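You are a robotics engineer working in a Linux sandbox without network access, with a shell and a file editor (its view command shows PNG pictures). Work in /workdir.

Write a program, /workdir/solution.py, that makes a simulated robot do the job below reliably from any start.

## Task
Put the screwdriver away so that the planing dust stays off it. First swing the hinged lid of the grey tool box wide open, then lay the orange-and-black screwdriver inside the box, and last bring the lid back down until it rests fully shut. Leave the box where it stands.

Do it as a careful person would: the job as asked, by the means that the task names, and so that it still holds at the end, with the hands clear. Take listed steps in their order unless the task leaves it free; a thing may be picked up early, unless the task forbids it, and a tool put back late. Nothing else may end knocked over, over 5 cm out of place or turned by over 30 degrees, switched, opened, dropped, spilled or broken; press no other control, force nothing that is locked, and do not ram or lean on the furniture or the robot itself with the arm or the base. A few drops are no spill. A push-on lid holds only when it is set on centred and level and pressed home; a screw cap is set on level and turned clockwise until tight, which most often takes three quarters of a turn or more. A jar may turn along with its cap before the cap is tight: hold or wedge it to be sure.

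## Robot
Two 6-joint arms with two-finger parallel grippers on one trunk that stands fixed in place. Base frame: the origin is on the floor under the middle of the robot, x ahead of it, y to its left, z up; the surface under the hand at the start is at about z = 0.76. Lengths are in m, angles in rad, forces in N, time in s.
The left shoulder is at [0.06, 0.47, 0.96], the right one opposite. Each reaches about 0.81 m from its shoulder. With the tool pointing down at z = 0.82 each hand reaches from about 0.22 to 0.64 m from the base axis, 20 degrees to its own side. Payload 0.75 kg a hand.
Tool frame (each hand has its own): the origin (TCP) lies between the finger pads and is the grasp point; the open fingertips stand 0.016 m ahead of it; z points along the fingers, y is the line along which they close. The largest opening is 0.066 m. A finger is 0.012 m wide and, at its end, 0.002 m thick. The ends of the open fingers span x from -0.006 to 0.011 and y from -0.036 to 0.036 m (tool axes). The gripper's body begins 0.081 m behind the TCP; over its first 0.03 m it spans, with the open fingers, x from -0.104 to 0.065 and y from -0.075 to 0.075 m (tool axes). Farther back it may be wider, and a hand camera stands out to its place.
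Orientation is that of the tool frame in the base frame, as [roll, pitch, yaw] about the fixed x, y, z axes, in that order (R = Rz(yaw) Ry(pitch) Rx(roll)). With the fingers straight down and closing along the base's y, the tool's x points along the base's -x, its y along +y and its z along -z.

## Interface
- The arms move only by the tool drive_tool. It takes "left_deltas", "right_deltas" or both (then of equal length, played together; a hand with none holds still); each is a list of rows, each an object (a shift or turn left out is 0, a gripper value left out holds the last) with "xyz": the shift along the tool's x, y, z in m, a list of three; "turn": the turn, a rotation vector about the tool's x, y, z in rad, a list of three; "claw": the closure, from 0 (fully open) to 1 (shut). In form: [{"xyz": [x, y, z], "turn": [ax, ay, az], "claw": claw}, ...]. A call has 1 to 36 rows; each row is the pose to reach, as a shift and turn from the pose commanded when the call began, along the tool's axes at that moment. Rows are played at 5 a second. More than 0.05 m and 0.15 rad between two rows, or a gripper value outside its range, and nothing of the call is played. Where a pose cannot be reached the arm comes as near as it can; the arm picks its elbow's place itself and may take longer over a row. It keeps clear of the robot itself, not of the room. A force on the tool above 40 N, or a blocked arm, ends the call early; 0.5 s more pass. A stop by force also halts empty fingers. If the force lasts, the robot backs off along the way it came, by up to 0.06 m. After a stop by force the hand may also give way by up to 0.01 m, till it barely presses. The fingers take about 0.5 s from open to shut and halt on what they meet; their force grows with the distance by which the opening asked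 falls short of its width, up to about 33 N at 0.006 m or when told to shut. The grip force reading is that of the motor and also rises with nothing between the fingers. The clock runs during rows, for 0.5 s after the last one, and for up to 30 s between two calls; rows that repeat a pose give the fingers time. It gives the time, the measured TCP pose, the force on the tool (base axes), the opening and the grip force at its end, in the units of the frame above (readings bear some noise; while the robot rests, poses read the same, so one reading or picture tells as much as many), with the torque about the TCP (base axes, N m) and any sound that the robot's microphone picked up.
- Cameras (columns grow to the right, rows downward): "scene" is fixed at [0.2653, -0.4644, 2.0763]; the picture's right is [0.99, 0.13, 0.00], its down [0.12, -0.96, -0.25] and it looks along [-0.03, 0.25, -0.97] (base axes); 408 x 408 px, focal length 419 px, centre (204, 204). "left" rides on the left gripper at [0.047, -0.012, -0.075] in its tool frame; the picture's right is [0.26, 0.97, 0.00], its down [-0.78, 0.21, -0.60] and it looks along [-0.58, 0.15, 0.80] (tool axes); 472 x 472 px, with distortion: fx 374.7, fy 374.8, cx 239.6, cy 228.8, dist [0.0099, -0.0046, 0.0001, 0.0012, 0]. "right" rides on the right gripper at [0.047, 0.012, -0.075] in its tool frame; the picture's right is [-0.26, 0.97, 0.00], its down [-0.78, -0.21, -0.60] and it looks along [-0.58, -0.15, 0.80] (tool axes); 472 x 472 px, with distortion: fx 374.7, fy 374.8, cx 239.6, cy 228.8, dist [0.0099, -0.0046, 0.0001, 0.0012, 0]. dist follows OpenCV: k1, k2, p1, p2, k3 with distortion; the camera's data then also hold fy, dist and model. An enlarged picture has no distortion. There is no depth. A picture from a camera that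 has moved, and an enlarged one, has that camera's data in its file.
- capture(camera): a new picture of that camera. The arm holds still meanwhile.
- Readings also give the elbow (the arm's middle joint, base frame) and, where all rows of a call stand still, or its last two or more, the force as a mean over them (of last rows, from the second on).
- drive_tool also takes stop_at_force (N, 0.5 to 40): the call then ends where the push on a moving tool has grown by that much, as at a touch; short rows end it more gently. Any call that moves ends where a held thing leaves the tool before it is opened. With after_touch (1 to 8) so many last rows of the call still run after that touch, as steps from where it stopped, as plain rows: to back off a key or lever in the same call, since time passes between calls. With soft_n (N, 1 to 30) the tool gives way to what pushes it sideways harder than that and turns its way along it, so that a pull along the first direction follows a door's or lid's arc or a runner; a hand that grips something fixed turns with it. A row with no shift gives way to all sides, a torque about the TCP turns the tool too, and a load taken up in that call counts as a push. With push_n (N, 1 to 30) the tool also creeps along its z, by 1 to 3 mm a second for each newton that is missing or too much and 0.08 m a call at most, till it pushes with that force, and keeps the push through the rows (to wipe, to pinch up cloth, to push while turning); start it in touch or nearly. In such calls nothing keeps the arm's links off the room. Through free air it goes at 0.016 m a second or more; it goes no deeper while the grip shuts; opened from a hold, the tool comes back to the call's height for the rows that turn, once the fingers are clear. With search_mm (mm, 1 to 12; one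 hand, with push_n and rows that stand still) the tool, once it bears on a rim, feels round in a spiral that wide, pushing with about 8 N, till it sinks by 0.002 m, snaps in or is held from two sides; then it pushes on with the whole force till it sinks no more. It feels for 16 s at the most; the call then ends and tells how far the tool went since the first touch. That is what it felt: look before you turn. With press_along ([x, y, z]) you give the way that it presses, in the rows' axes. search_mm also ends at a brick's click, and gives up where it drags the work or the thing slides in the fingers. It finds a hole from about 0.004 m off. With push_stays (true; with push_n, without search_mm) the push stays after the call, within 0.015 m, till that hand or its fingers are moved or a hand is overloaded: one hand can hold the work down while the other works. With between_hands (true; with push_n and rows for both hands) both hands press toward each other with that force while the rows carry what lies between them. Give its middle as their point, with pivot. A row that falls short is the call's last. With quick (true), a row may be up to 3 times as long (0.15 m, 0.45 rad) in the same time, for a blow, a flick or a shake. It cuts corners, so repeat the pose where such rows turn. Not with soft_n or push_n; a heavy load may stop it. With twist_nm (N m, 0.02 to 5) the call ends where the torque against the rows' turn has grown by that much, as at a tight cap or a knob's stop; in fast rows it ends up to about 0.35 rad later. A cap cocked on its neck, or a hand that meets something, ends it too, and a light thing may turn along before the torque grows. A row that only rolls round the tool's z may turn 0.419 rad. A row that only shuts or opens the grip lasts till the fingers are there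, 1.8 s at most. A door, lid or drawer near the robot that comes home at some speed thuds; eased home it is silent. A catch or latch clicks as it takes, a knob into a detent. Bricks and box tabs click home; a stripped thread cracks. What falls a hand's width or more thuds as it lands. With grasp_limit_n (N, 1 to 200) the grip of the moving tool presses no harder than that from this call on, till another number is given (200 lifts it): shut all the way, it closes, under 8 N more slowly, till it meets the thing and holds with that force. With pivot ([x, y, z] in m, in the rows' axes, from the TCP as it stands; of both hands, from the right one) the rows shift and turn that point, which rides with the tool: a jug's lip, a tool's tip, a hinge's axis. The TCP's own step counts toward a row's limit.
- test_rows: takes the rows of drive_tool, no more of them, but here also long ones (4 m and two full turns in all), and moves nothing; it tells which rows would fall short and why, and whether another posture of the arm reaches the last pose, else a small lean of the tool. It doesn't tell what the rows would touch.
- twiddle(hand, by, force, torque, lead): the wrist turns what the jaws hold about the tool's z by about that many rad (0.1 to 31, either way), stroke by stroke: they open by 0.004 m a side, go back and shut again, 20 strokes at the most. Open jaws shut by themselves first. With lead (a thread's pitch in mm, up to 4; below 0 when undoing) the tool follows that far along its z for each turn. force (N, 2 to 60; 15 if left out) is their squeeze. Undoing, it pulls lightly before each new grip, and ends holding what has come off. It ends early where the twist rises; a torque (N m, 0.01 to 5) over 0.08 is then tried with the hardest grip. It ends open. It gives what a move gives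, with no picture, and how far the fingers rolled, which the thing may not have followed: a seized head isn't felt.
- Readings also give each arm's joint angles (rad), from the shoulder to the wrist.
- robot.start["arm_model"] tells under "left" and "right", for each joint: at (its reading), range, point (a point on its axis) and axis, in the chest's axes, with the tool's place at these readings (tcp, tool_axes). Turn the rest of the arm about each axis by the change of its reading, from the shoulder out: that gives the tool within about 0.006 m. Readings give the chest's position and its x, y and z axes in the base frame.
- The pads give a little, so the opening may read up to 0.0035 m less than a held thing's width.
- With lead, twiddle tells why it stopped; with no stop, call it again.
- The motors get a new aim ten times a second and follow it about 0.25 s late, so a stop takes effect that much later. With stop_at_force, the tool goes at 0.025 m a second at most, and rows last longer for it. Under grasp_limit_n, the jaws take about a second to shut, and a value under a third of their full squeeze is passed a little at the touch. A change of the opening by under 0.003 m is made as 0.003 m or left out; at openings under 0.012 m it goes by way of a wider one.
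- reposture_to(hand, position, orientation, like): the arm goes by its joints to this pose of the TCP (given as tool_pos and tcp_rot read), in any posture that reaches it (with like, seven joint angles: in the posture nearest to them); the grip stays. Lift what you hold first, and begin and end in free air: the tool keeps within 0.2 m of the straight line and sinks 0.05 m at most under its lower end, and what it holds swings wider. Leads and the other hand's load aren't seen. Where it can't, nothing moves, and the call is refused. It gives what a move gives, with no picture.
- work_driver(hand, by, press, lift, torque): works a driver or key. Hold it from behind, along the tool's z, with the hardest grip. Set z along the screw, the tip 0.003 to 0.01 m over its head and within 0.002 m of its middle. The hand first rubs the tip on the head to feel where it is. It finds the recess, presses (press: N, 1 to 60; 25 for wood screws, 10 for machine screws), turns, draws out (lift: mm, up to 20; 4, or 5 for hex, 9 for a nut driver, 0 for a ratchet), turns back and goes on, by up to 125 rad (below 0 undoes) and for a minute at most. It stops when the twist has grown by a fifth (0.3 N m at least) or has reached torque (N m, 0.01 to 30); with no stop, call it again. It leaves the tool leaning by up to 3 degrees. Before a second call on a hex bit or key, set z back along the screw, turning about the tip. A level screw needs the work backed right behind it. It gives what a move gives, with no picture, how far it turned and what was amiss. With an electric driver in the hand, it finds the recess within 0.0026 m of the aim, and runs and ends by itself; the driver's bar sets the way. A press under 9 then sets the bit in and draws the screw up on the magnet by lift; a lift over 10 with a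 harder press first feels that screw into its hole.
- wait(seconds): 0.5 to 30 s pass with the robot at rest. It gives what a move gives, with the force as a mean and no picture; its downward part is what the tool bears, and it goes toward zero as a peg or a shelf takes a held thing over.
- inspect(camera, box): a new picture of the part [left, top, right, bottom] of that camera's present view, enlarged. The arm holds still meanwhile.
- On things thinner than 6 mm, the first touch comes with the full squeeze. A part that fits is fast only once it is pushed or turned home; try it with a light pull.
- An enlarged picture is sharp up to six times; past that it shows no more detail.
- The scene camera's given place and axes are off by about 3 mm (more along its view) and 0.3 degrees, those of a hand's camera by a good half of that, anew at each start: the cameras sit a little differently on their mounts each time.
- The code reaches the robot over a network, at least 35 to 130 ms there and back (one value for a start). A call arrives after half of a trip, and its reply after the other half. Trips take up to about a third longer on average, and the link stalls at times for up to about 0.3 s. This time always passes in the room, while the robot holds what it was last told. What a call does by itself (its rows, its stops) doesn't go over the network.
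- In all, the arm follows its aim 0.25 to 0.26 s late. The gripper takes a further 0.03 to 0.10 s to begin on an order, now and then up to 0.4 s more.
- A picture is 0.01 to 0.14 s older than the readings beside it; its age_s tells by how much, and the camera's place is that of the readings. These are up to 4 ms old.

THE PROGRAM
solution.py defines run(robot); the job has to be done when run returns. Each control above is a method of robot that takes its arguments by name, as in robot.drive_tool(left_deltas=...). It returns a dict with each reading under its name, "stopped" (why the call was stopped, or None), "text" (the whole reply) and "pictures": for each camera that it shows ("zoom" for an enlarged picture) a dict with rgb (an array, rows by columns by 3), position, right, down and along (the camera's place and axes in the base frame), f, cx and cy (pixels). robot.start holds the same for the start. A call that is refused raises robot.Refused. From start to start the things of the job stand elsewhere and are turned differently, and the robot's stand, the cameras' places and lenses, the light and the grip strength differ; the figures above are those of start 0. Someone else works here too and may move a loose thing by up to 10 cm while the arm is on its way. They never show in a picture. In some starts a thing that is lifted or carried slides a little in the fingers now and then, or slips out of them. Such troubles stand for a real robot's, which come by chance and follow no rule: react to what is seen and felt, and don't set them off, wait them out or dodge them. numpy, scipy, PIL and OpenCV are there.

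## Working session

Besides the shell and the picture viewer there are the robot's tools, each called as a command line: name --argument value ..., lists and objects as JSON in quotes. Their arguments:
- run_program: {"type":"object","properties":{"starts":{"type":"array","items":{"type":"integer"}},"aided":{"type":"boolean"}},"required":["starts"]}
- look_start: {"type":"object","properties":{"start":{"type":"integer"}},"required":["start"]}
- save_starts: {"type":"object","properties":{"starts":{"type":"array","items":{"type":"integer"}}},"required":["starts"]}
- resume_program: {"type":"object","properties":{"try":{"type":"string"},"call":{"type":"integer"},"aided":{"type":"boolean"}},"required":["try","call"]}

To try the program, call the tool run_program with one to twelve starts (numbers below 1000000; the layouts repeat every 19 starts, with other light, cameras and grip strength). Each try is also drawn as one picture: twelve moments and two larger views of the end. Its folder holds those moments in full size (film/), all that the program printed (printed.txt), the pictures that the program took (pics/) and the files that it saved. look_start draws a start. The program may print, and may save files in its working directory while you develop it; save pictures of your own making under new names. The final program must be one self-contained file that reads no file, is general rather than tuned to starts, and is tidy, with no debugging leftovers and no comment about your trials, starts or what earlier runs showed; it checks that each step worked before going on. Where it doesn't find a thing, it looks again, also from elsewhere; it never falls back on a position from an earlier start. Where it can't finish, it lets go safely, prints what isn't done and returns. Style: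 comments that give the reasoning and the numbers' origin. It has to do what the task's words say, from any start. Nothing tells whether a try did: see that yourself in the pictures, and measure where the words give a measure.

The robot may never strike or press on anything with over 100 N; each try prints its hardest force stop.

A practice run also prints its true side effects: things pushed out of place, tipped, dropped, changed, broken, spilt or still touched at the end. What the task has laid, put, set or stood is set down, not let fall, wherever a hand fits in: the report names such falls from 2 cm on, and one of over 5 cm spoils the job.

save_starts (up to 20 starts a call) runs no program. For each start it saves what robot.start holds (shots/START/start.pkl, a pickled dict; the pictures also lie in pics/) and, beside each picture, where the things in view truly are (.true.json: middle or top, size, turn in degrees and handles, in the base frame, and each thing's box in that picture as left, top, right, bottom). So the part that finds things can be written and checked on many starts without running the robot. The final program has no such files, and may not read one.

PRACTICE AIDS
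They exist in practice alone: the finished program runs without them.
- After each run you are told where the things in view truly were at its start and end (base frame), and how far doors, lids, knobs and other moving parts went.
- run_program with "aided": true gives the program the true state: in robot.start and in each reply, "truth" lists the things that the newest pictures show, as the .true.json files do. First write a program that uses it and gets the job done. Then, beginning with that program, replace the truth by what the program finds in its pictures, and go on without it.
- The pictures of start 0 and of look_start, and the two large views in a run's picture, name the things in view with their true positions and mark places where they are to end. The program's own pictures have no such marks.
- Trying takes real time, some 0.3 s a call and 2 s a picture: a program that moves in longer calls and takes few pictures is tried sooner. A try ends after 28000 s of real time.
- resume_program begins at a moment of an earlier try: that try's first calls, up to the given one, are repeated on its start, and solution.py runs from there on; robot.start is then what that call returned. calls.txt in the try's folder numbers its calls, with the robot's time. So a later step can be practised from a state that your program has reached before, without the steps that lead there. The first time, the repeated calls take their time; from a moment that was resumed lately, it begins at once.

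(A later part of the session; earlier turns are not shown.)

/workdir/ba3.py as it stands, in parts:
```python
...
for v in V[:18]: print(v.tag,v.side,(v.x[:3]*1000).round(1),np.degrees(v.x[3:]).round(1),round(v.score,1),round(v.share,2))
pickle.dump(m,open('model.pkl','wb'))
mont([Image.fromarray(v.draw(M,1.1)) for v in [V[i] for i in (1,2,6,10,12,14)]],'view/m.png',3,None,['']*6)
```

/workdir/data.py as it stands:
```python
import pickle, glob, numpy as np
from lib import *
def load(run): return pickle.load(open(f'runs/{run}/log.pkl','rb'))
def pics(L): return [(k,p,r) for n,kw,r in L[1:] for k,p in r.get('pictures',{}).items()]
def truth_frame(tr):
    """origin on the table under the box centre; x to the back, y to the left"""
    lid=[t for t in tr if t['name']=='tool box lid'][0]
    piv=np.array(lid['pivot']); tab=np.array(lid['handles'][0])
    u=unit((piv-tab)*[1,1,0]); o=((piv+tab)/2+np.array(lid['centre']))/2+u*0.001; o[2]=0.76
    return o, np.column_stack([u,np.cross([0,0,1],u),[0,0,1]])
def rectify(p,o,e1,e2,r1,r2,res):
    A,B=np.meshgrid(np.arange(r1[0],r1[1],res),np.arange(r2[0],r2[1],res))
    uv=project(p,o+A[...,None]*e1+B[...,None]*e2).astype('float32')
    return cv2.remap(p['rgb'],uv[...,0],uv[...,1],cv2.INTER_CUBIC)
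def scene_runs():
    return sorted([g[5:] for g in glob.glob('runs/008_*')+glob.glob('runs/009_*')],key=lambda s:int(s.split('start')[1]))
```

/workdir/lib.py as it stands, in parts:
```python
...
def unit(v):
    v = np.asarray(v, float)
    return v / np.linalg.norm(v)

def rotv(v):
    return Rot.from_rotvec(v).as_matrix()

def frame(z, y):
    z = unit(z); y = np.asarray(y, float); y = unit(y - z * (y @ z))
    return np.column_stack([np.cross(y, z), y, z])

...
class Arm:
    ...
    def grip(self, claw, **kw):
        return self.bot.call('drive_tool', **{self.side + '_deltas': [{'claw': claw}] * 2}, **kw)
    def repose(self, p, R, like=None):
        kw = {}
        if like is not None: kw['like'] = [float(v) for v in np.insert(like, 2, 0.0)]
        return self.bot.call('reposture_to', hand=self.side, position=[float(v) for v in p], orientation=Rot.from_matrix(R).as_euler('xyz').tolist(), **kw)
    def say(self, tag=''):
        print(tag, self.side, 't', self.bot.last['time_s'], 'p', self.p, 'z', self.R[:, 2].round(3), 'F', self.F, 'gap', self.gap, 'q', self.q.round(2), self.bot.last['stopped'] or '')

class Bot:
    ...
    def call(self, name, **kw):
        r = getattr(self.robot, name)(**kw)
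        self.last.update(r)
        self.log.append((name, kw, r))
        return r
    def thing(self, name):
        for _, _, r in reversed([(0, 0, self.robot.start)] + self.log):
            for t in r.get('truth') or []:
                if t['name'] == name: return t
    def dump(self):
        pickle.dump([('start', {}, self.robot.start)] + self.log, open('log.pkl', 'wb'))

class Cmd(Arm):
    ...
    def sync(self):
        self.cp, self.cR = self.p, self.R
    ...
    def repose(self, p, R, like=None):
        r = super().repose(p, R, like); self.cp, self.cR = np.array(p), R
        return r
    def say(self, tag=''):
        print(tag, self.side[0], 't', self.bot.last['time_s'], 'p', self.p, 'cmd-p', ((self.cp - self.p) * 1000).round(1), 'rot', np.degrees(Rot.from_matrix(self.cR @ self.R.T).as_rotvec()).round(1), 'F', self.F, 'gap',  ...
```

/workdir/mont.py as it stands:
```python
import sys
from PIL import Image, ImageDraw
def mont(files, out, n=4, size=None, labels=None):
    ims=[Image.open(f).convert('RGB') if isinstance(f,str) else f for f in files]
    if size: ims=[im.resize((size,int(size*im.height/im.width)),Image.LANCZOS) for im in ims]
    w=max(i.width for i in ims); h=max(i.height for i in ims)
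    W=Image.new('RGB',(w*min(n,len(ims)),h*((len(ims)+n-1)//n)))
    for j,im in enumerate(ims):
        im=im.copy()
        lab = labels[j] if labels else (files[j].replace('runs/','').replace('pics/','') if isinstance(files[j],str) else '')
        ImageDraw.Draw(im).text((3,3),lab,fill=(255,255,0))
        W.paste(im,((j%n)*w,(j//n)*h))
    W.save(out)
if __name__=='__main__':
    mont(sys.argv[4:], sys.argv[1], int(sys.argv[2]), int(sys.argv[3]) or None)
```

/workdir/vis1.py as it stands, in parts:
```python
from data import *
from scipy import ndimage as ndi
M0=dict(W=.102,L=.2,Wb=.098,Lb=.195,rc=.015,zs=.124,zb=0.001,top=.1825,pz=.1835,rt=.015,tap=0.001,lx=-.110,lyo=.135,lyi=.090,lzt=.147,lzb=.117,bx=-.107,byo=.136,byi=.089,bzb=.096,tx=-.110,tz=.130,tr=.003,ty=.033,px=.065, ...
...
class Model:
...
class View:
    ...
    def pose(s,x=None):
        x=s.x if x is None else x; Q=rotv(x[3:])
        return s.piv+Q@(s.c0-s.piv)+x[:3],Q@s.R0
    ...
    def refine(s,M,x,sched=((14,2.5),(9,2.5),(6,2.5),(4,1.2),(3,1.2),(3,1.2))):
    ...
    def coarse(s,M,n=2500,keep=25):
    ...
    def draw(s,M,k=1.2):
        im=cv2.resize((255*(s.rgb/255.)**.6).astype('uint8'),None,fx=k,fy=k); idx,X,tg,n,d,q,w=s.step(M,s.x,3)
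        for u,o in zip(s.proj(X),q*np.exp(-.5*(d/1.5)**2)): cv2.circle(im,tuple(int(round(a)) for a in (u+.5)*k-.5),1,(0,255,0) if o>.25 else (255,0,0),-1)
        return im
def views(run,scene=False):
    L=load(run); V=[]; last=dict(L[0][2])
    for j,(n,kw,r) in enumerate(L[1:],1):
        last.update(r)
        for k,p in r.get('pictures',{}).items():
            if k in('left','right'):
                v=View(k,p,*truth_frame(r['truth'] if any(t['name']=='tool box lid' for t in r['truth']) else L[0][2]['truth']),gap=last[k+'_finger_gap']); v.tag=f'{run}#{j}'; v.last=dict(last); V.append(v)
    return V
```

```bash
cd /workdir; cat runs/010_start17/printed.txt | head -30; cat runs/006_start8/printed.txt | tail -30; cat exp3.py; python3 - <<'E'
import json
for i in range(19):
    t={x['name']:x for x in json.load(open(f'shots/{i}/pics/000_scene.true.json'))['things']}
    b=t.get('tool box'); s=t.get('cross screwdriver')
    print(i,b and (b['centre'],b['yaw']+90), s and (s['centre'],s['yaw']))
E
```

```text
touch at -0.1035 -0.1423 0.0914 box moved [ 0.001  -0.0005  0.    ]
pinch r t 15.5 p [ 0.3038 -0.1509  0.8582] cmd-p [  4.2   2.1 -21.6] rot [ 0.7 -0.3 -0.2] F [ -6.3 -11.5   5.8] gap 0.0 q [ 1.38  0.45  2.18 -1.49  1.12  2.57] 
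touch at -0.1044 -0.1157 0.1182 box moved [0.002 0.    0.   ]
pinch r t 31.0 p [ 0.3052 -0.1247  0.8859] cmd-p [  5.6   2.8 -14.3] rot [ 1.6 -0.8 -0.1] F [-4.4 -4.6 -2.8] gap 0.0 q [ 1.39  0.42  2.08 -1.41  1.14  2.4 ] 
touch at -0.1011 -0.1144 0.1515 box moved [0.002 0.    0.   ]
pinch r t 47.9 p [ 0.3113 -0.1239  0.918 ] cmd-p [  5.5   2.  -13.4] rot [ 1.6 -1.1 -0.4] F [-6.3 -1.8 -3.9] gap 0.0 q [ 1.37  0.34  2.06 -1.38  1.14  2.28] 
x axis [-0.6174 -0.7867 -0.    ] y [-0.0938  0.0736 -0.9929]
 l t 2.8 p [0.1883 0.0295 1.044 ] cmd-p [-2.2 -1.1  0.2] rot [ 0.6 -0.5 -0.7] F [-0.6 -3.2  6.4] gap 0.0659 q [ 1.66  0.09  2.15 -1.84  1.06 -2.42] 
 l t 4.2 p [0.1872 0.0284 0.9236] cmd-p [-1.1  0.   0.6] rot [ 0.2 -0.5 -0.4] F [ 0.1 -5.9  5.1] gap 0.0659 q [ 1.66  0.41  2.22 -2.02  1.19 -2.02] 
 l t 5.3 p [0.2236 0.0032 0.9132] cmd-p [ 1.6 -5.4  5.1] rot [-0.4 -0.4 -0.4] F [-0.9 13.   5.5] gap 0.0659 q [ 1.55  0.49  2.12 -2.12  1.13 -2.03] 
 l t 6.8 p [ 0.235  -0.0117  0.9107] cmd-p [ 5.8 -2.8  5.2] rot [-0.5 -0.2  0.4] F [-5.6 14.5  5.7] gap 0.0659 q [ 1.52  0.52  2.07 -2.16  1.1  -2.04] 
    lid -0.0 pivot [0.474, -0.018, 0.885] box [0.368, -0.024, 0.822] -87.0 0 [0.76, 0.883] []
 l t 8.2 p [ 0.2443 -0.0207  0.9095] cmd-p [ 6.6 -1.8  4.8] rot [-0.4 -0.1  0.6] F [-6.6 16.   6.9] gap 0.0659 q [ 1.49  0.54  2.03 -2.18  1.08 -2.04] 
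    lid -0.0 pivot [0.483, -0.022, 0.885] box [0.377, -0.029, 0.822] -86.0 0 [0.76, 0.883] []
0.01 l t 9.9 p [ 0.2448 -0.0212  0.9071] cmd-p [ 6.1 -1.3 17.2] rot [-1.9  0.   0.8] F [-5.5  6.3 -6.1] gap 0.0659 q [ 1.49  0.54  2.03 -2.17  1.06 -2.07] 
    lid -0.0 pivot [0.484, -0.022, 0.885] box [0.378, -0.029, 0.822] -86.0 0 [0.76, 0.883] []
0.02 l t 11.5 p [ 0.2451 -0.0203  0.9089] cmd-p [ 5.8 -2.2 25.4] rot [-2.8 -0.4  0.6] F [ -3.1  -3.9 -12.6] gap 0.0656 q [ 1.49  0.53  2.03 -2.15  1.04 -2.09] 
    lid -0.0 pivot [0.484, -0.022, 0.885] box [0.378, -0.029, 0.822] -86.0 0 [0.76, 0.883] []
0.03 l t 13.2 p [ 0.249  -0.0202  0.9205] cmd-p [ 1.9 -2.3 23.8] rot [-2.5 -0.6  0.1] F [ -1.2  -2.6 -10.6] gap 0.0659 q [ 1.48  0.5   2.02 -2.14  1.02 -2.12] 
    lid -0.0 pivot [0.484, -0.022, 0.885] box [0.378, -0.029, 0.822] -86.0 0 [0.76, 0.883] []
0.04 l t 14.8 p [ 0.2492 -0.0196  0.9241] cmd-p [ 1.7 -2.9 30.2] rot [-3.1 -1.   0.1] F [ -1.5  -4.2 -14.6] gap 0.0659 q [ 1.48  0.48  2.02 -2.12  1.   -2.14] 
    lid 0.0 pivot [0.484, -0.022, 0.885] box [0.378, -0.029, 0.822] -86.0 0 [0.76, 0.883] []
0.05 l t 16.5 p [ 0.2495 -0.0184  0.9251] cmd-p [ 1.4 -4.1 39.2] rot [-4.1 -1.5 -0. ] F [  0.1  -7.8 -20.9] gap 0.0659 q [ 1.48  0.47  2.02 -2.11  0.99 -2.17] 
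    lid 0.1 pivot [0.484, -0.021, 0.884] box [0.378, -0.028, 0.822] -86.0 0 [0.76, 0.883] []
0.06 l t 18.1 p [ 0.2519 -0.0174  0.9335] cmd-p [-1.  -5.1 40.8] rot [-4.5 -1.4 -0.4] F [  2.5  -7.3 -21.6] gap 0.0659 q [ 1.47  0.44  2.02 -2.09  0.97 -2.2 ] 
    lid 0.1 pivot [0.485, -0.02, 0.884] box [0.377, -0.027, 0.826] -86.0 2 [0.76, 0.891] []
 l t 20.0 p [0.2065 0.0149 0.949 ] cmd-p [-2.4 -0.6 32.5] rot [-3.6 -1.3 -0.4] F [  3.1 -18.6 -19.6] gap 0.0659 q [ 1.6   0.34  2.16 -1.99  1.06 -2.2 ] 
    lid 0.1 pivot [0.437, -0.002, 0.883] box [0.324, -0.003, 0.833] -90.0 7 [0.759, 0.906] []
    lid 0.1 pivot [0.436, -0.002, 0.883] box [0.323, -0.002, 0.833] -90.0 7 [0.759, 0.906] []
def run(robot):
    b = Bot(robot); L, Rr = Cmd(b, 'left'), Cmd(b, 'right')
    lid = b.thing('tool box lid')
    piv = np.array(lid['pivot']); tab = np.array(lid['handles'][0]); c = np.array(lid['centre'])
    u = unit((piv - tab) * [1, 1, 0]); up = np.array([0, 0, 1.0]); a = np.cross(up, u)
    def state():
        l, x = b.thing('tool box lid'), b.thing('tool box')
        print('    lid', l['now'], 'pivot', l['pivot'], 'box', x['centre'], x['yaw'], x['tilt'], x['foot_top_z'], [l for l in b.last['text'].split('\n') if 'sound' in l or 'heard' in l])
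    z = unit(u * 0.75 - a * 0.66 - up * 0.12)
    R = frame(z, -up)
    if R[:, 0] @ u > 0: R = frame(z, up)
    print('x axis', R[:, 0], 'y', R[:, 1])
    ydown = R[:, 1] * np.sign(-R[2, 1])
    def tcp(tip): return tip - z * 0.016 - ydown * 0.033
    tip = tab - up * 0.010
    L.repose(tcp(tip) - z * 0.08 + up * 0.12, R); L.say()
    L.go(tcp(tip) - z * 0.08, R); L.say()
    b.call('capture', camera='left')
    L.go(tcp(tip) - z * 0.03, R); L.say()
    b.call('capture', camera='left')
    L.go(tcp(tip) - z * 0.01, R, step=0.005); L.say(); state()
    b.call('capture', camera='left')
    L.go(tcp(tip) + z * 0.003, R, step=0.005); L.say(); state()
    b.call('capture', camera='left')
    p0 = L.cp
    for dz in (0.01, 0.02, 0.03, 0.04, 0.05, 0.06):
        r = L.go(p0 + up * dz, step=0.004, hold=2); L.say(str(dz))
        state()
        if dz in (0.02, 0.04, 0.06): b.call('capture', camera='left')
    L.go(L.cp - z * 0.06, step=0.01); L.say(); state()
    b.call('wait', seconds=2); state()
    b.call('capture', camera='left')
    b.dump()
0 ([0.335, 0.026, 0.821], -10.0) ([0.409, -0.5, 0.775], -123.0)
1 ([0.333, 0.064, 0.821], 9.0) ([0.373, -0.444, 0.775], -98.0)
2 ([0.364, 0.057, 0.821], 4.0) ([0.422, -0.384, 0.775], -98.0)
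3 ([0.379, 0.034, 0.821], 2.0) ([0.335, -0.326, 0.775], -46.0)
4 ([0.355, 0.154, 0.821], 6.0) ([0.409, -0.226, 0.775], -93.0)
5 ([0.37, 0.016, 0.821], -1.0) ([0.372, -0.476, 0.775], 117.0)
6 ([0.403, -0.038, 0.821], -1.0) ([0.331, -0.413, 0.775], -62.0)
7 ([0.365, -0.048, 0.821], 11.0) ([0.369, -0.394, 0.775], -123.0)
8 ([0.365, -0.022, 0.821], 3.0) ([0.313, -0.323, 0.775], -18.0)
9 ([0.392, 0.014, 0.821], -10.0) ([0.313, -0.398, 0.775], -99.0)
10 ([0.394, 0.015, 0.821], 3.0) ([0.417, -0.255, 0.775], 172.0)
11 ([0.391, 0.001, 0.821], 4.0) ([0.367, -0.338, 0.775], 148.0)
12 ([0.305, 0.051, 0.821], -1.0) ([0.287, -0.301, 0.775], -33.0)
13 ([0.373, 0.025, 0.821], 0.0) ([0.307, -0.29, 0.775], 64.0)
14 ([0.366, 0.0, 0.821], 9.0) ([0.409, -0.368, 0.775], 81.0)
15 ([0.323, 0.171, 0.821], 4.0) ([0.326, -0.216, 0.775], -1.0)
16 ([0.373, 0.025, 0.821], 0.0) ([0.326, -0.273, 0.775], 152.0)
17 ([0.425, -0.012, 0.821], -2.0) ([0.477, -0.363, 0.768], -157.0)
18 ([0.373, 0.025, 0.821], 0.0) ([0.339, -0.34, 0.775], -119.0)
```

```bash
cd /workdir; python3 - <<'E'
import pickle,re
m=pickle.load(open('model.pkl','rb'))
s=open('vis1.py').read()
s=s.replace("from data import *\n","")
s=re.sub(r"M0=dict\(.*\)\n","M0="+repr({k:round(float(v),4) for k,v in m.items()})+"\n",s,count=1)
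s=s[:s.index('def views(')]
open('visx.py','w').write(s)
E
cat > lib2.py <<'E'
UP = np.array([0, 0, 1.0])
MODEL = Model(M0)
def rvec(R): return Rot.from_matrix(R).as_rotvec()
def aim(yaw, pitch):
    """unit vector: yaw from +x toward +y, pitch below the level (degrees)"""
    y, p = np.radians([yaw, pitch]); return np.array([np.cos(y) * np.cos(p), np.sin(y) * np.cos(p), -np.sin(p)])
class Hand(Cmd):
    def __init__(s, bot, side):
        super().__init__(bot, side); s.o = s.Rb = None; s.n = 0
    def world(s, p, R): return s.o + s.Rb @ np.asarray(p, float), s.Rb @ R
    def local(s): return s.Rb.T @ (s.p - s.o), s.Rb.T @ s.R
    def look(s, coarse=True, tag=''):
        pic = s.bot.call('capture', camera=s.side)['pictures'][s.side]
        v = View(s.side, pic, s.o, s.Rb, s.gap)
        if coarse: v.coarse(MODEL)
        else:
            v.sig = v.sig / 2; v.x, v.score = v.refine(MODEL, np.zeros(6))
        c, Rc = v.pose(); Rread = s.Rb @ v.R0
        s.Rb = Rread @ Rc.T; s.o = pic['position'] - s.Rb @ c
        s.n += 1; cv2.imwrite(f'ov_{s.side}{s.n:02d}.png', v.draw(MODEL)[..., ::-1])
        print('  look', s.side, tag, 'x', (v.x[:3] * 1000).round(1), np.degrees(v.x[3:]).round(1), 'share %.2f' % v.share, 'sd', (np.sqrt(np.diag(v.cov))[:3] * 1000).round(1), 'tcp', (s.local()[0] * 1000).round(1))
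        return v
    def servo(s, p, R, n=2, tol=0.0015, **kw):
        for _ in range(n):
            P, Q = s.world(p, R)
            e = P - s.p; er = rvec(Q @ s.R.T)
            if np.linalg.norm(e) < tol and np.linalg.norm(er) < 0.02: break
            s.go(s.cp + e, rotv(er) @ s.cR, **kw)
def move(bot, goals, step=0.01, turn=0.1, claws={}, hold=0, **kw):
    n = 1
    for A, (p, R) in goals.items():
        n = max(n, int(np.ceil(max(np.linalg.norm(p - A.cp) / step, np.linalg.norm(rvec(A.cR.T @ R)) / turn))))
    args = {}
    for A, (p, R) in goals.items():
        rows = [{'xyz': (A.cR.T @ (p - A.cp) * min(k, n) / n).tolist(), 'turn': (rvec(A.cR.T @ R) * min(k, n) / n).tolist()} for k in range(1, n + hold + 1)]
        if A in claws:
            for r in rows: r['claw'] = claws[A]
        args[A.side + '_deltas'] = rows
    r = bot.call('drive_tool', **args, **kw)
    for A, (p, R) in goals.items():
        A.cp, A.cR = p, R
        if r['stopped'] or 'short by' in r['text']: A.sync()
    if 'short by' in r['text']: print('SHORT', r['text'][:400])
    return r
def truth_frame(b):
    lid = b.thing('tool box lid'); box = b.thing('tool box')
    a = np.radians(box['yaw'] + 90); u = np.array([np.cos(a), np.sin(a), 0])
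    if u[0] < 0: u = -u
    o = np.array(box['centre']); o[2] = 0.76
    return o, np.column_stack([u, np.cross(UP, u), UP])
def state(b):
    l, x = b.thing('tool box lid'), b.thing('tool box')
    print('    lid', l['now'], 'box', x['centre'], x['yaw'], x['tilt'], x['foot_top_z'], [l for l in b.last['text'].split('\n') if 'sound' in l or 'heard' in l or 'click' in l])
E
cat > exp7.py <<'E'
def run(robot):
    b = Bot(robot); A, B = Hand(b, 'left'), Hand(b, 'right')
    try: go(b, A, B)
    finally: b.dump()
def go(b, A, B):
    b.call('capture', camera='scene')
    A.o, A.Rb = truth_frame(b); B.o, B.Rb = truth_frame(b)
    # B on the right end wall
    zB = aim(90, 38); RB = frame(zB, np.cross(UP, zB))
    tipB = np.array([-0.075, -0.1995, 0.10]); pB = tipB - zB * 0.016
    B.repose(*B.world(pB + [0, -0.07, 0.12], RB)); B.go(*B.world(pB + [0, -0.06, 0.02], RB)); B.say()
    B.look()
    # A on the lid's front
    zA = aim(0, 27); dn = unit(-UP + zA * zA[2]); RA = frame(zA, dn)
    tipA = np.array([-0.104, -0.012, 0.119]); pA = tipA - zA * 0.016 - dn * 0.033
    print('x axis', RA[:, 0])
    A.repose(*A.world(pA + [-0.08, 0, 0.10], RA)); A.go(*A.world(pA + [-0.07, 0, 0.02], RA)); A.say()
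    A.look()
    A.servo(pA + [-0.025, 0, 0], RA); A.say(); A.look(False)
    A.servo(pA + [-0.008, 0, 0], RA); A.say(); A.look(False)
    B.servo(pB + [0, -0.02, 0], RB); B.say(); B.look(False)
    B.grip(0.8)
    B.servo(pB + [0, -0.003, 0], RB); B.say(); state(b)
    A.servo(pA + [0.001, 0, 0], RA, step=0.004); A.say(); A.look(False); state(b)
    A.grip(1.0); A.say('pinched'); state(b)
    b.call('capture', camera='left'); b.call('capture', camera='scene')
    a0, b0 = A.cp, B.cp
    for k in range(1, 9):
        move(b, {A: (a0 + A.Rb @ np.array([0, -0.002, 0.010]) * k, A.cR), B: (b0 + B.Rb @ np.array([0, 0.004, -0.004]) * k, B.cR)}, step=0.003)
        A.say(str(k)); B.say(str(k)); state(b)
        if b.thing('tool box lid')['now'] > 3 or b.last['stopped']: break
    for c in ('left', 'right', 'scene'): b.call('capture', camera=c)
E
cat lib.py visx.py lib2.py exp7.py > solution.py
```

```text
(no output)
```

run_program --starts '[8]' --aided true

```text
start 8: the program ran to its end; ended at 35 s after 35 calls; force stops 0; side effects: tool box was pushed out of place; tool box is still touched; tool box lid is still touched; picture: runs/011_start8/film.png
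truly, at the start (base frame, m): tool box lid middle [0.364, -0.022, 0.927], turned to -0.0 degrees (shut 0.0, open 105.0); cross screwdriver middle [0.313, -0.323, 0.775], turned -18.0 degrees; tool box middle [0.365, -0.022, 0.821], turned -87.0 degrees
truly, at the end (base frame, m): tool box lid middle [0.391, -0.019, 0.953], turned to 0.1 degrees (shut 0.0, open 105.0); cross screwdriver middle [0.313, -0.323, 0.775], turned -18.0 degrees; tool box middle [0.372, -0.014, 0.849], turned -88.0 degrees; taped cord splice middle [0.651, -0.398, 0.767], turned 138.0 degrees
truly, parts that move: tool box lid turns from 0 (shut) to 105 (open) degrees: -0 at the start, -0 to 0.1 on the way, 0.1 at the end
18  1.39 -2.77] 
2 r t 24.6 p [ 0.3077 -0.2421  0.8571] cmd-p [3.6 2.4 2.4] rot [ 0.4 -0.6 -0. ] F [-8.6 -5.4  6.6] gap 0.0134 q [ 0.29  0.17  2.46  1.43  0.84 -2.46] 
    lid 0.1 box [0.371, -0.021, 0.823] -87.0 1 [0.76, 0.886] []
3 l t 26.1 p [ 0.2688 -0.0452  0.9347] cmd-p [ 0.9 -4.6 25.5] rot [-1.7 -0.9 -0.6] F [-2.  21.4 -7.5] gap 0.0621 q [ 1.52  0.76  1.21 -1.17  1.41 -2.79] 
3 r t 26.1 p [ 0.3089 -0.2406  0.8528] cmd-p [2.4 4.8 2.6] rot [ 0.5 -0.5  0.3] F [-8.5 -8.8  6. ] gap 0.0134 q [ 0.3   0.19  2.46  1.45  0.83 -2.48] 
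    lid 0.1 box [0.373, -0.02, 0.825] -87.0 2 [0.76, 0.891] []
4 l t 27.5 p [ 0.2714 -0.0439  0.9399] cmd-p [-2.3 -8.  30.3] rot [-2.3 -1.1 -1.6] F [ -0.1  25.4 -10.1] gap 0.0614 q [ 1.51  0.76  1.19 -1.16  1.43 -2.82] 
4 r t 27.5 p [ 0.3091 -0.2386  0.8474] cmd-p [2.3 6.7 3.9] rot [ 0.9 -0.6  0.5] F [ -9.8 -14.6   6.2] gap 0.0134 q [ 0.3   0.21  2.46  1.47  0.82 -2.49] 
    lid 0.1 box [0.374, -0.019, 0.828] -87.0 4 [0.76, 0.896] []
5 l t 29.4 p [ 0.2746 -0.0433  0.9478] cmd-p [ -6.2 -10.6  32.4] rot [-3.1 -1.2 -2.3] F [ -0.3  30.5 -10. ] gap 0.0602 q [ 1.51  0.76  1.16 -1.15  1.45 -2.86] 
5 r t 29.4 p [ 0.3099 -0.2374  0.8418] cmd-p [1.5 9.5 5.5] rot [ 1.2 -0.4  0.6] F [ -8.4 -18.6   6. ] gap 0.0134 q [ 0.31  0.22  2.46  1.49  0.81 -2.52] 
    lid 0.1 box [0.374, -0.018, 0.832] -87.0 6 [0.759, 0.904] []
6 l t 30.8 p [ 0.2755 -0.0436  0.9542] cmd-p [ -7.7 -12.3  35.9] rot [-3.6 -1.3 -2.8] F [ -0.4  32.1 -11.1] gap 0.0592 q [ 1.5   0.76  1.14 -1.15  1.47 -2.88] 
6 r t 30.8 p [ 0.3111 -0.2364  0.837 ] cmd-p [ 0.3 12.4  6.2] rot [ 1.6 -0.4  1. ] F [ -7.4 -23.4   5.6] gap 0.0134 q [ 0.32  0.24  2.45  1.51  0.8  -2.53] 
    lid 0.1 box [0.372, -0.017, 0.835] -87.0 8 [0.759, 0.911] []
7 l t 32.7 p [ 0.276  -0.0461  0.9628] cmd-p [ -8.9 -11.8  37.3] rot [-3.8 -1.2 -2.7] F [  0.2  17.3 -11.3] gap 0.0573 q [ 1.5   0.76  1.11 -1.15  1.48 -2.91] 
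7 r t 32.7 p [ 0.3112 -0.2328  0.8325] cmd-p [ 0.2 12.8  6.7] rot [ 1.5 -0.4  0.9] F [ -9.5 -24.    6.3] gap 0.0134 q [ 0.33  0.26  2.45  1.54  0.79 -2.55] 
    lid 0.1 box [0.373, -0.015, 0.842] -87.0 10 [0.758, 0.925] []
8 l t 34.1 p [ 0.2764 -0.0479  0.9718] cmd-p [ -9.9 -12.   38.3] rot [-5.  -1.3 -2.4] F [  1.4  31.  -12.5] gap 0.057 q [ 1.5   0.76  1.08 -1.14  1.5  -2.96] 
8 r t 34.1 p [ 0.3105 -0.2299  0.8275] cmd-p [ 1.  13.8  7.6] rot [ 1.7 -0.6  0.8] F [-10.3 -25.6   6. ] gap 0.0134 q [ 0.35  0.28  2.44  1.56  0.78 -2.57] 
    lid 0.1 box [0.372, -0.014, 0.849] -88.0 11 [0.758, 0.94] []
```

```bash
cd /workdir; head -32 runs/011_start8/printed.txt; ls runs/011_start8 runs/011_start8/pics; python3 mont.py view/m.png 4 420 runs/011_start8/ov_*.png $(ls runs/011_start8/pics/*.png | tail -5)
```

```text
 r t 4.4 p [ 0.3051 -0.2985  0.8908] cmd-p [-0.8  0.8 -0.9] rot [ 0.1  0.2 -0.2] F [ 3.3 -1.8  7.2] gap 0.0659 q [ 0.06  0.06  2.45  1.14  1.05 -2.4 ] 
  look right  x [-3.4 10.1  3. ] [ 0.4 -0.3  3.5] share 0.81 sd [2.8 3.  2.7] tcp [ -77.7 -262.8  133.8]
x axis [ 0. -1. -0.]
 l t 9.2 p [ 0.1898 -0.0424  0.933 ] cmd-p [ 2.8 -0.7  2.7] rot [-0.2 -0.3 -0. ] F [-1.2 -5.8  4.8] gap 0.0659 q [ 1.66  0.74  1.22 -1.08  1.51 -2.73] 
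  look left  x [ 0.5  6.2 -9. ] [0.3 3.3 1.7] share 0.70 sd [0.5 0.4 0.4] tcp [-175.7   -5.2  164.4]
 l t 10.9 p [ 0.2385 -0.0482  0.9262] cmd-p [ 2.1 -0.6  3.6] rot [-0.4 -0.5 -0.4] F [-0.7 -6.   4.6] gap 0.0659 q [ 1.58  0.77  1.24 -1.18  1.43 -2.72] 
  look left  x [ 3.7 -0.4  3. ] [-0.3  0.5  0.4] share 0.64 sd [0.5 0.3 0.5] tcp [-124.   -12.5  157.7]
 l t 12.6 p [ 0.2468 -0.0501  0.9248] cmd-p [12.   4.6  4. ] rot [-0.4  1.   1.4] F [-6.7 -2.2  5.1] gap 0.0659 q [ 1.57  0.77  1.26 -1.22  1.4  -2.71] 
  look left  x [ 0.4  0.9 -0.3] [0.2 0.1 0.2] share 0.66 sd [0.5 0.3 0.5] tcp [-115.4  -13.6  155.4]
 r t 14.8 p [ 0.3086 -0.2682  0.8666] cmd-p [-1.7  1.3  0.2] rot [0.3 0.3 0.1] F [5.6 0.2 5. ] gap 0.0659 q [ 0.18  0.13  2.48  1.34  0.91 -2.46] 
  look right  x [ 1.3 -0.2  1.3] [ 0.4 -0.2  0.3] share 0.84 sd [0.9 2.3 0.6] tcp [ -73.2 -232.6  111.2]
 r t 17.7 p [ 0.3072 -0.2503  0.8636] cmd-p [4.1 2.7 4. ] rot [ 0.4 -0.6 -0.1] F [-8.2 -5.2  3.5] gap 0.0134 q [ 0.26  0.14  2.46  1.38  0.87 -2.43] 
    lid -0.0 box [0.366, -0.022, 0.822] -87.0 0 [0.76, 0.883] []
 l t 19.7 p [ 0.2591 -0.0485  0.9252] cmd-p [12.6  4.7  5.1] rot [-0.6  0.8  1.8] F [-7.7  2.3  4.4] gap 0.0659 q [ 1.54  0.76  1.26 -1.22  1.38 -2.73] 
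  look left  x [-2.9 -0.1  1.4] [-0.2 -0.  -0.4] share 0.62 sd [0.5 0.4 0.6] tcp [-105.9  -12.2  156.4]
    lid -0.0 box [0.368, -0.023, 0.822] -87.0 0 [0.76, 0.883] []
pinched l t 21.6 p [ 0.2632 -0.0474  0.9266] cmd-p [8.5 3.6 3.7] rot [-0.7  0.8  1.5] F [-5.1  7.5  3.3] gap 0.0624 q [ 1.53  0.76  1.26 -1.22  1.38 -2.73] 
    lid -0.0 box [0.37, -0.021, 0.822] -87.0 0 [0.76, 0.883] []
1 l t 23.1 p [ 0.2641 -0.0472  0.9284] cmd-p [ 6.9  1.4 11.9] rot [-1.  -0.   0.9] F [-3.4 11.  -0.5] gap 0.0627 q [ 1.53  0.76  1.24 -1.2   1.39 -2.75] 
1 r t 23.1 p [ 0.3083 -0.2455  0.8618] cmd-p [3.  1.8 1.7] rot [ 0.3 -0.5  0. ] F [-6.8 -4.2  5.9] gap 0.0134 q [ 0.28  0.16  2.46  1.4   0.86 -2.44] 
    lid 0.1 box [0.371, -0.021, 0.822] -87.0 0 [0.76, 0.884] []
2 l t 24.6 p [ 0.2655 -0.047   0.9302] cmd-p [ 4.9 -0.8 20. ] rot [-1.2 -0.5  0.3] F [-2.5 16.4 -4.8] gap 0.0624 q [ 1.52  0.76  1.23 -1.18  1.39 -2.77] 
2 r t 24.6 p [ 0.3077 -0.2421  0.8571] cmd-p [3.6 2.4 2.4] rot [ 0.4 -0.6 -0. ] F [-8.6 -5.4  6.6] gap 0.0134 q [ 0.29  0.17  2.46  1.43  0.84 -2.46] 
    lid 0.1 box [0.371, -0.021, 0.823] -87.0 1 [0.76, 0.886] []
3 l t 26.1 p [ 0.2688 -0.0452  0.9347] cmd-p [ 0.9 -4.6 25.5] rot [-1.7 -0.9 -0.6] F [-2.  21.4 -7.5] gap 0.0621 q [ 1.52  0.76  1.21 -1.17  1.41 -2.79] 
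3 r t 26.1 p [ 0.3089 -0.2406  0.8528] cmd-p [2.4 4.8 2.6] rot [ 0.5 -0.5  0.3] F [-8.5 -8.8  6. ] gap 0.0134 q [ 0.3   0.19  2.46  1.45  0.83 -2.48] 
    lid 0.1 box [0.373, -0.02, 0.825] -87.0 2 [0.76, 0.891] []
4 l t 27.5 p [ 0.2714 -0.0439  0.9399] cmd-p [-2.3 -8.  30.3] rot [-2.3 -1.1 -1.6] F [ -0.1  25.4 -10.1] gap 0.0614 q [ 1.51  0.76  1.19 -1.16  1.43 -2.82] 
4 r t 27.5 p [ 0.3091 -0.2386  0.8474] cmd-p [2.3 6.7 3.9] rot [ 0.9 -0.6  0.5] F [ -9.8 -14.6   6.2] gap 0.0134 q [ 0.3   0.21  2.46  1.47  0.82 -2.49] 
    lid 0.1 box [0.374, -0.019, 0.828] -87.0 4 [0.76, 0.896] []
5 l t 29.4 p [ 0.2746 -0.0433  0.9478] cmd-p [ -6.2 -10.6  32.4] rot [-3.1 -1.2 -2.3] F [ -0.3  30.5 -10. ] gap 0.0602 q [ 1.51  0.76  1.16 -1.15  1.45 -2.86] 
5 r t 29.4 p [ 0.3099 -0.2374  0.8418] cmd-p [1.5 9.5 5.5] rot [ 1.2 -0.4  0.6] F [ -8.4 -18.6   6. ] gap 0.0134 q [ 0.31  0.22  2.46  1.49  0.81 -2.52] 
runs/011_start8:
calls.txt
film
film.png
log.pkl
ov_left01.png
ov_left02.png
ov_left03.png
ov_left04.png
ov_right01.png
ov_right02.png
pics
printed.txt
solution.py

runs/011_start8/pics:
000_left.json
000_left.png
000_right.json
000_right.png
000_scene.json
000_scene.png
001_scene.json
001_scene.png
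004_right.json
004_right.png
008_left.json
008_left.png
010_left.json
010_left.png
013_left.json
013_left.png
017_right.json
017_right.png
024_left.json
024_left.png
026_left.json
026_left.png
027_scene.json
027_scene.png
038_left.json
038_left.png
039_right.json
039_right.png
040_scene.json
040_scene.png
```

View /workdir/view/m.png

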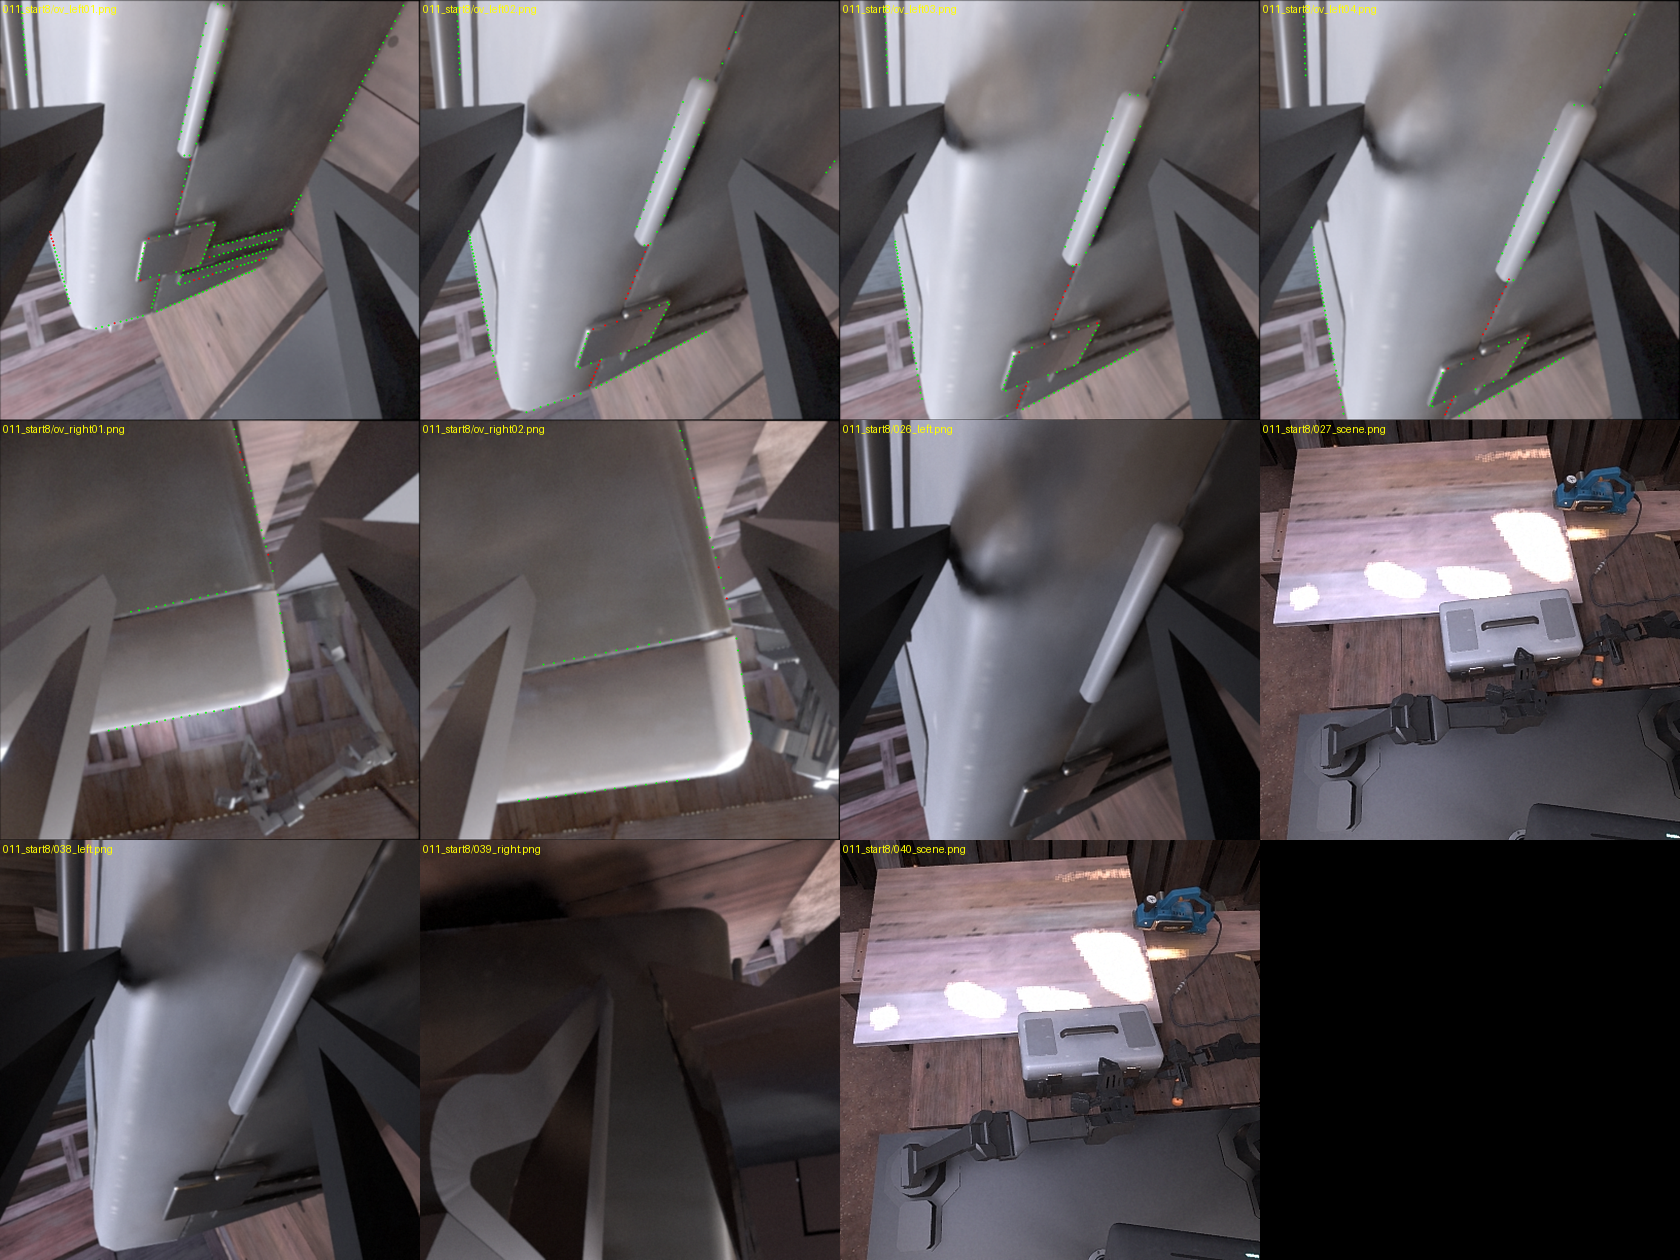

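View /workdir/runs/011_start8/film.png

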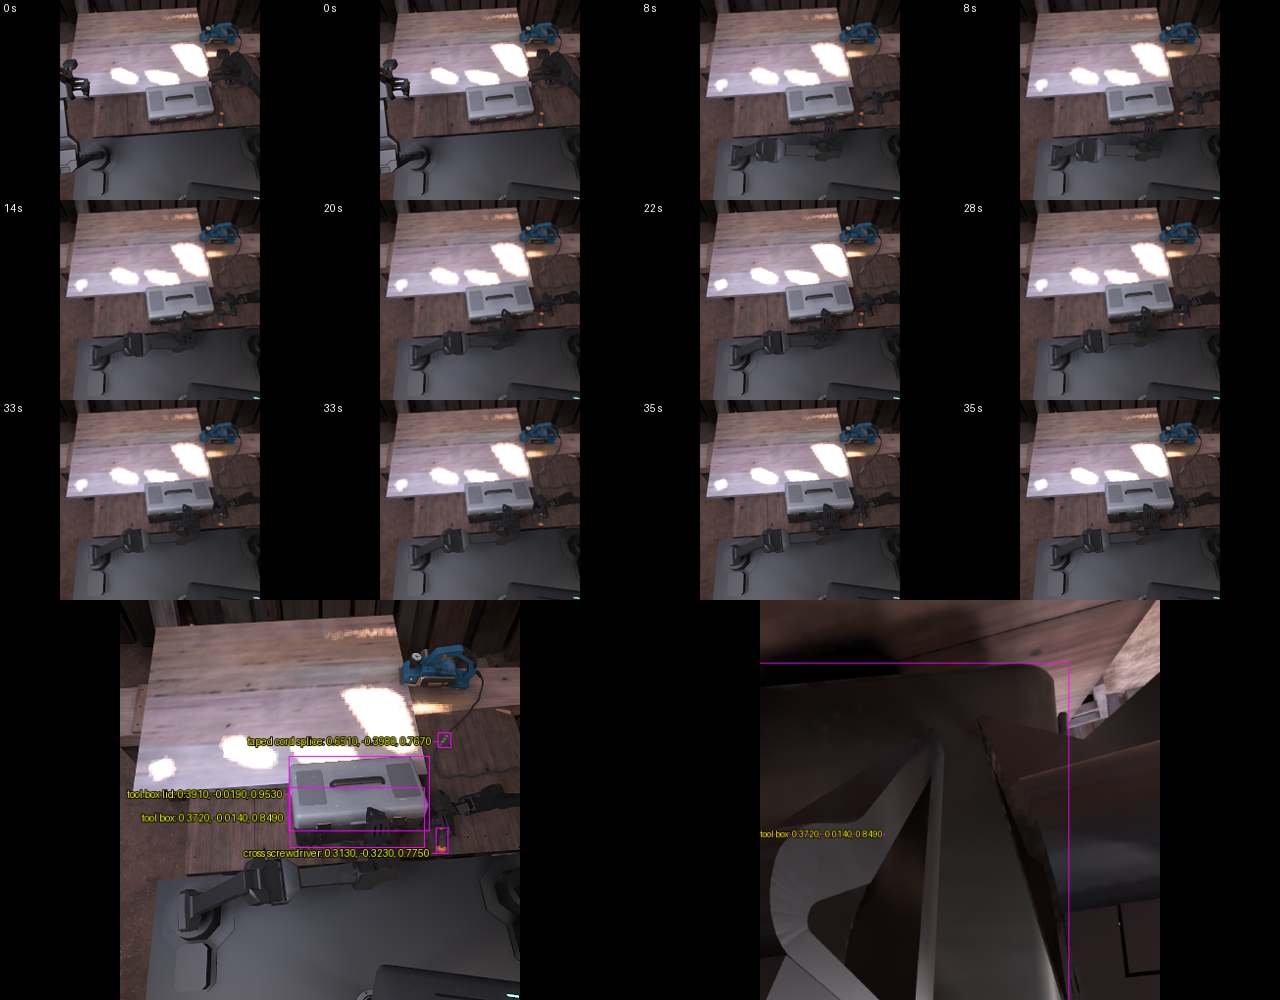

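```bash
cd /workdir
cat > exp8.py <<'E'
def run(robot):
    b = Bot(robot); A, B = Hand(b, 'left'), Hand(b, 'right')
    try: go(b, A, B)
    finally: b.dump()
def go(b, A, B):
    b.call('capture', camera='scene')
    A.o, A.Rb = truth_frame(b); B.o, B.Rb = truth_frame(b)
    zB = aim(45, 38); RB = frame(zB, np.cross(UP, zB)); hB = aim(45, 0)
    tipB = np.array([-0.103, -0.1995, 0.095]) + hB * 0.024; pB = tipB - zB * 0.016
    B.repose(*B.world(pB - hB * 0.07 + [0, 0, 0.12], RB)); B.go(*B.world(pB - hB * 0.07 + [0, 0, 0.03], RB)); B.say()
    B.look()
    B.servo(pB - hB * 0.02, RB); B.say(); B.look(False)
    B.servo(pB, RB); B.say(); B.look(False); state(b)
    B.grip(1.0, grasp_limit_n=12); B.say('pinch'); state(b); b.call('capture', camera='right')
    b.call('wait', seconds=2); B.say('wait'); state(b)
    b0 = B.cp
    for k in range(1, 5):
        B.go(b0 - UP * 0.01 * k, step=0.004); B.say(str(k)); state(b)
    b.call('capture', camera='right')
    b.dump()
E
cat lib.py visx.py lib2.py exp8.py > solution.py
```

```text
(no output)
```

run_program --starts '[8]' --aided true

```text
start 8: the program ran to its end; ended at 21 s after 18 calls; force stops 0; side effects: none; picture: runs/012_start8/film.png
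truly, at the start (base frame, m): tool box lid middle [0.364, -0.022, 0.927], turned to -0.0 degrees (shut 0.0, open 105.0); cross screwdriver middle [0.313, -0.323, 0.775], turned -18.0 degrees; tool box middle [0.365, -0.022, 0.821], turned -87.0 degrees
truly, at the end (base frame, m): tool box lid middle [0.364, -0.022, 0.927], turned to -0.0 degrees (shut 0.0, open 105.0); cross screwdriver middle [0.313, -0.323, 0.775], turned -18.0 degrees; tool box middle [0.365, -0.022, 0.821], turned -87.0 degrees; taped cord splice middle [0.651, -0.398, 0.767], turned 138.0 degrees
truly, parts that move: tool box lid turns from 0 (shut) to 105 (open) degrees: -0 at the start, -0 to -0 on the way, -0 at the end
 r t 4.3 p [ 0.2343 -0.2719  0.9356] cmd-p [ -0.9   1.7 -40.7] rot [-0.2 -0.2 -0.2] F [-2.4 -0.5 10.6] gap 0.0659 q [ 0.86 -0.66  2.85 -0.19  0.04  0.2 ] 
  look right  x [ 3.6 -1.2 -3.7] [-3.3  0.8  1.9] share 0.68 sd [0.4 0.8 0.5] tcp [-139.8 -243.2  171.9]
 r t 6.6 p [ 0.2347 -0.2712  0.9335] cmd-p [  60.5   85.2 -166.5] rot [ 6.5 -2.  -4.6] F [-3.6 -1.4  9. ] gap 0.0659 q [ 0.86 -0.65  2.86 -0.22  0.03  0.23] 
  look right  x [-0.4 -0.7 -0. ] [ 0.1 -0.2  0. ] share 0.65 sd [1.  1.8 0.4] tcp [-139.9 -243.4  169.8]
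 r t 8.4 p [ 0.2347 -0.2707  0.9324] cmd-p [ 149.5  197.1 -287.7] rot [13.  -3.4 -9.4] F [-3.8 -1.3  8.8] gap 0.0659 q [ 0.86 -0.64  2.86 -0.24  0.03  0.25] 
  look right  x [-0.1 -0.4  0.1] [ 0.  -0.1 -0. ] share 0.63 sd [1.  1.8 0.4] tcp [-140.  -243.4  168.7]
    lid -0.0 box [0.365, -0.022, 0.821] -87.0 0 [0.76, 0.883] []
pinch r t 13.3 p [ 0.2344 -0.2709  0.9308] cmd-p [ 149.8  197.3 -286.1] rot [13.  -3.8 -9.2] F [ 0.1 -0.3  0.4] gap 0.0 q [ 0.86 -0.64  2.86 -0.25  0.02  0.26] 
    lid -0.0 box [0.365, -0.022, 0.821] -87.0 0 [0.76, 0.883] []
wait r t 16.0 p [ 0.2343 -0.2711  0.9305] cmd-p [ 149.9  197.5 -285.8] rot [13.  -3.8 -9.2] F [-0.7 -0.8 -0.4] gap 0.0 q [ 0.86 -0.64  2.86 -0.25  0.02  0.26] 
    lid -0.0 box [0.365, -0.022, 0.821] -87.0 0 [0.76, 0.883] []
1 r t 17.3 p [ 0.235  -0.2717  0.9234] cmd-p [ 149.2  198.1 -288.7] rot [12.8 -3.6 -9.4] F [-1.3  1.1  9.3] gap 0.0 q [ 0.84 -0.6   2.88 -0.22 -0.04  0.22] 
    lid -0.0 box [0.365, -0.022, 0.821] -87.0 0 [0.76, 0.883] []
2 r t 18.6 p [ 0.2339 -0.2737  0.9144] cmd-p [ 150.3  200.1 -289.7] rot [12.9 -3.6 -9.4] F [-1.8  0.2 11.3] gap 0.0 q [ 0.83 -0.57  2.9  -0.17 -0.1   0.16] 
    lid -0.0 box [0.365, -0.022, 0.821] -87.0 0 [0.76, 0.883] []
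3 r t 19.8 p [ 0.2338 -0.2763  0.9036] cmd-p [ 150.4  202.7 -288.9] rot [12.8 -3.6 -9.5] F [-2.   0.5 11.4] gap 0.0 q [ 0.82 -0.52  2.93 -0.14 -0.17  0.13] 
    lid -0.0 box [0.365, -0.022, 0.821] -87.0 0 [0.76, 0.883] []
4 r t 21.0 p [ 0.2338 -0.2784  0.8944] cmd-p [ 150.4  204.8 -289.7] rot [12.8 -3.6 -9.3] F [-2.8  2.1 11.6] gap 0.0 q [ 0.81 -0.47  2.95 -0.14 -0.24  0.12] 
    lid -0.0 box [0.365, -0.022, 0.821] -87.0 0 [0.76, 0.883] []
```

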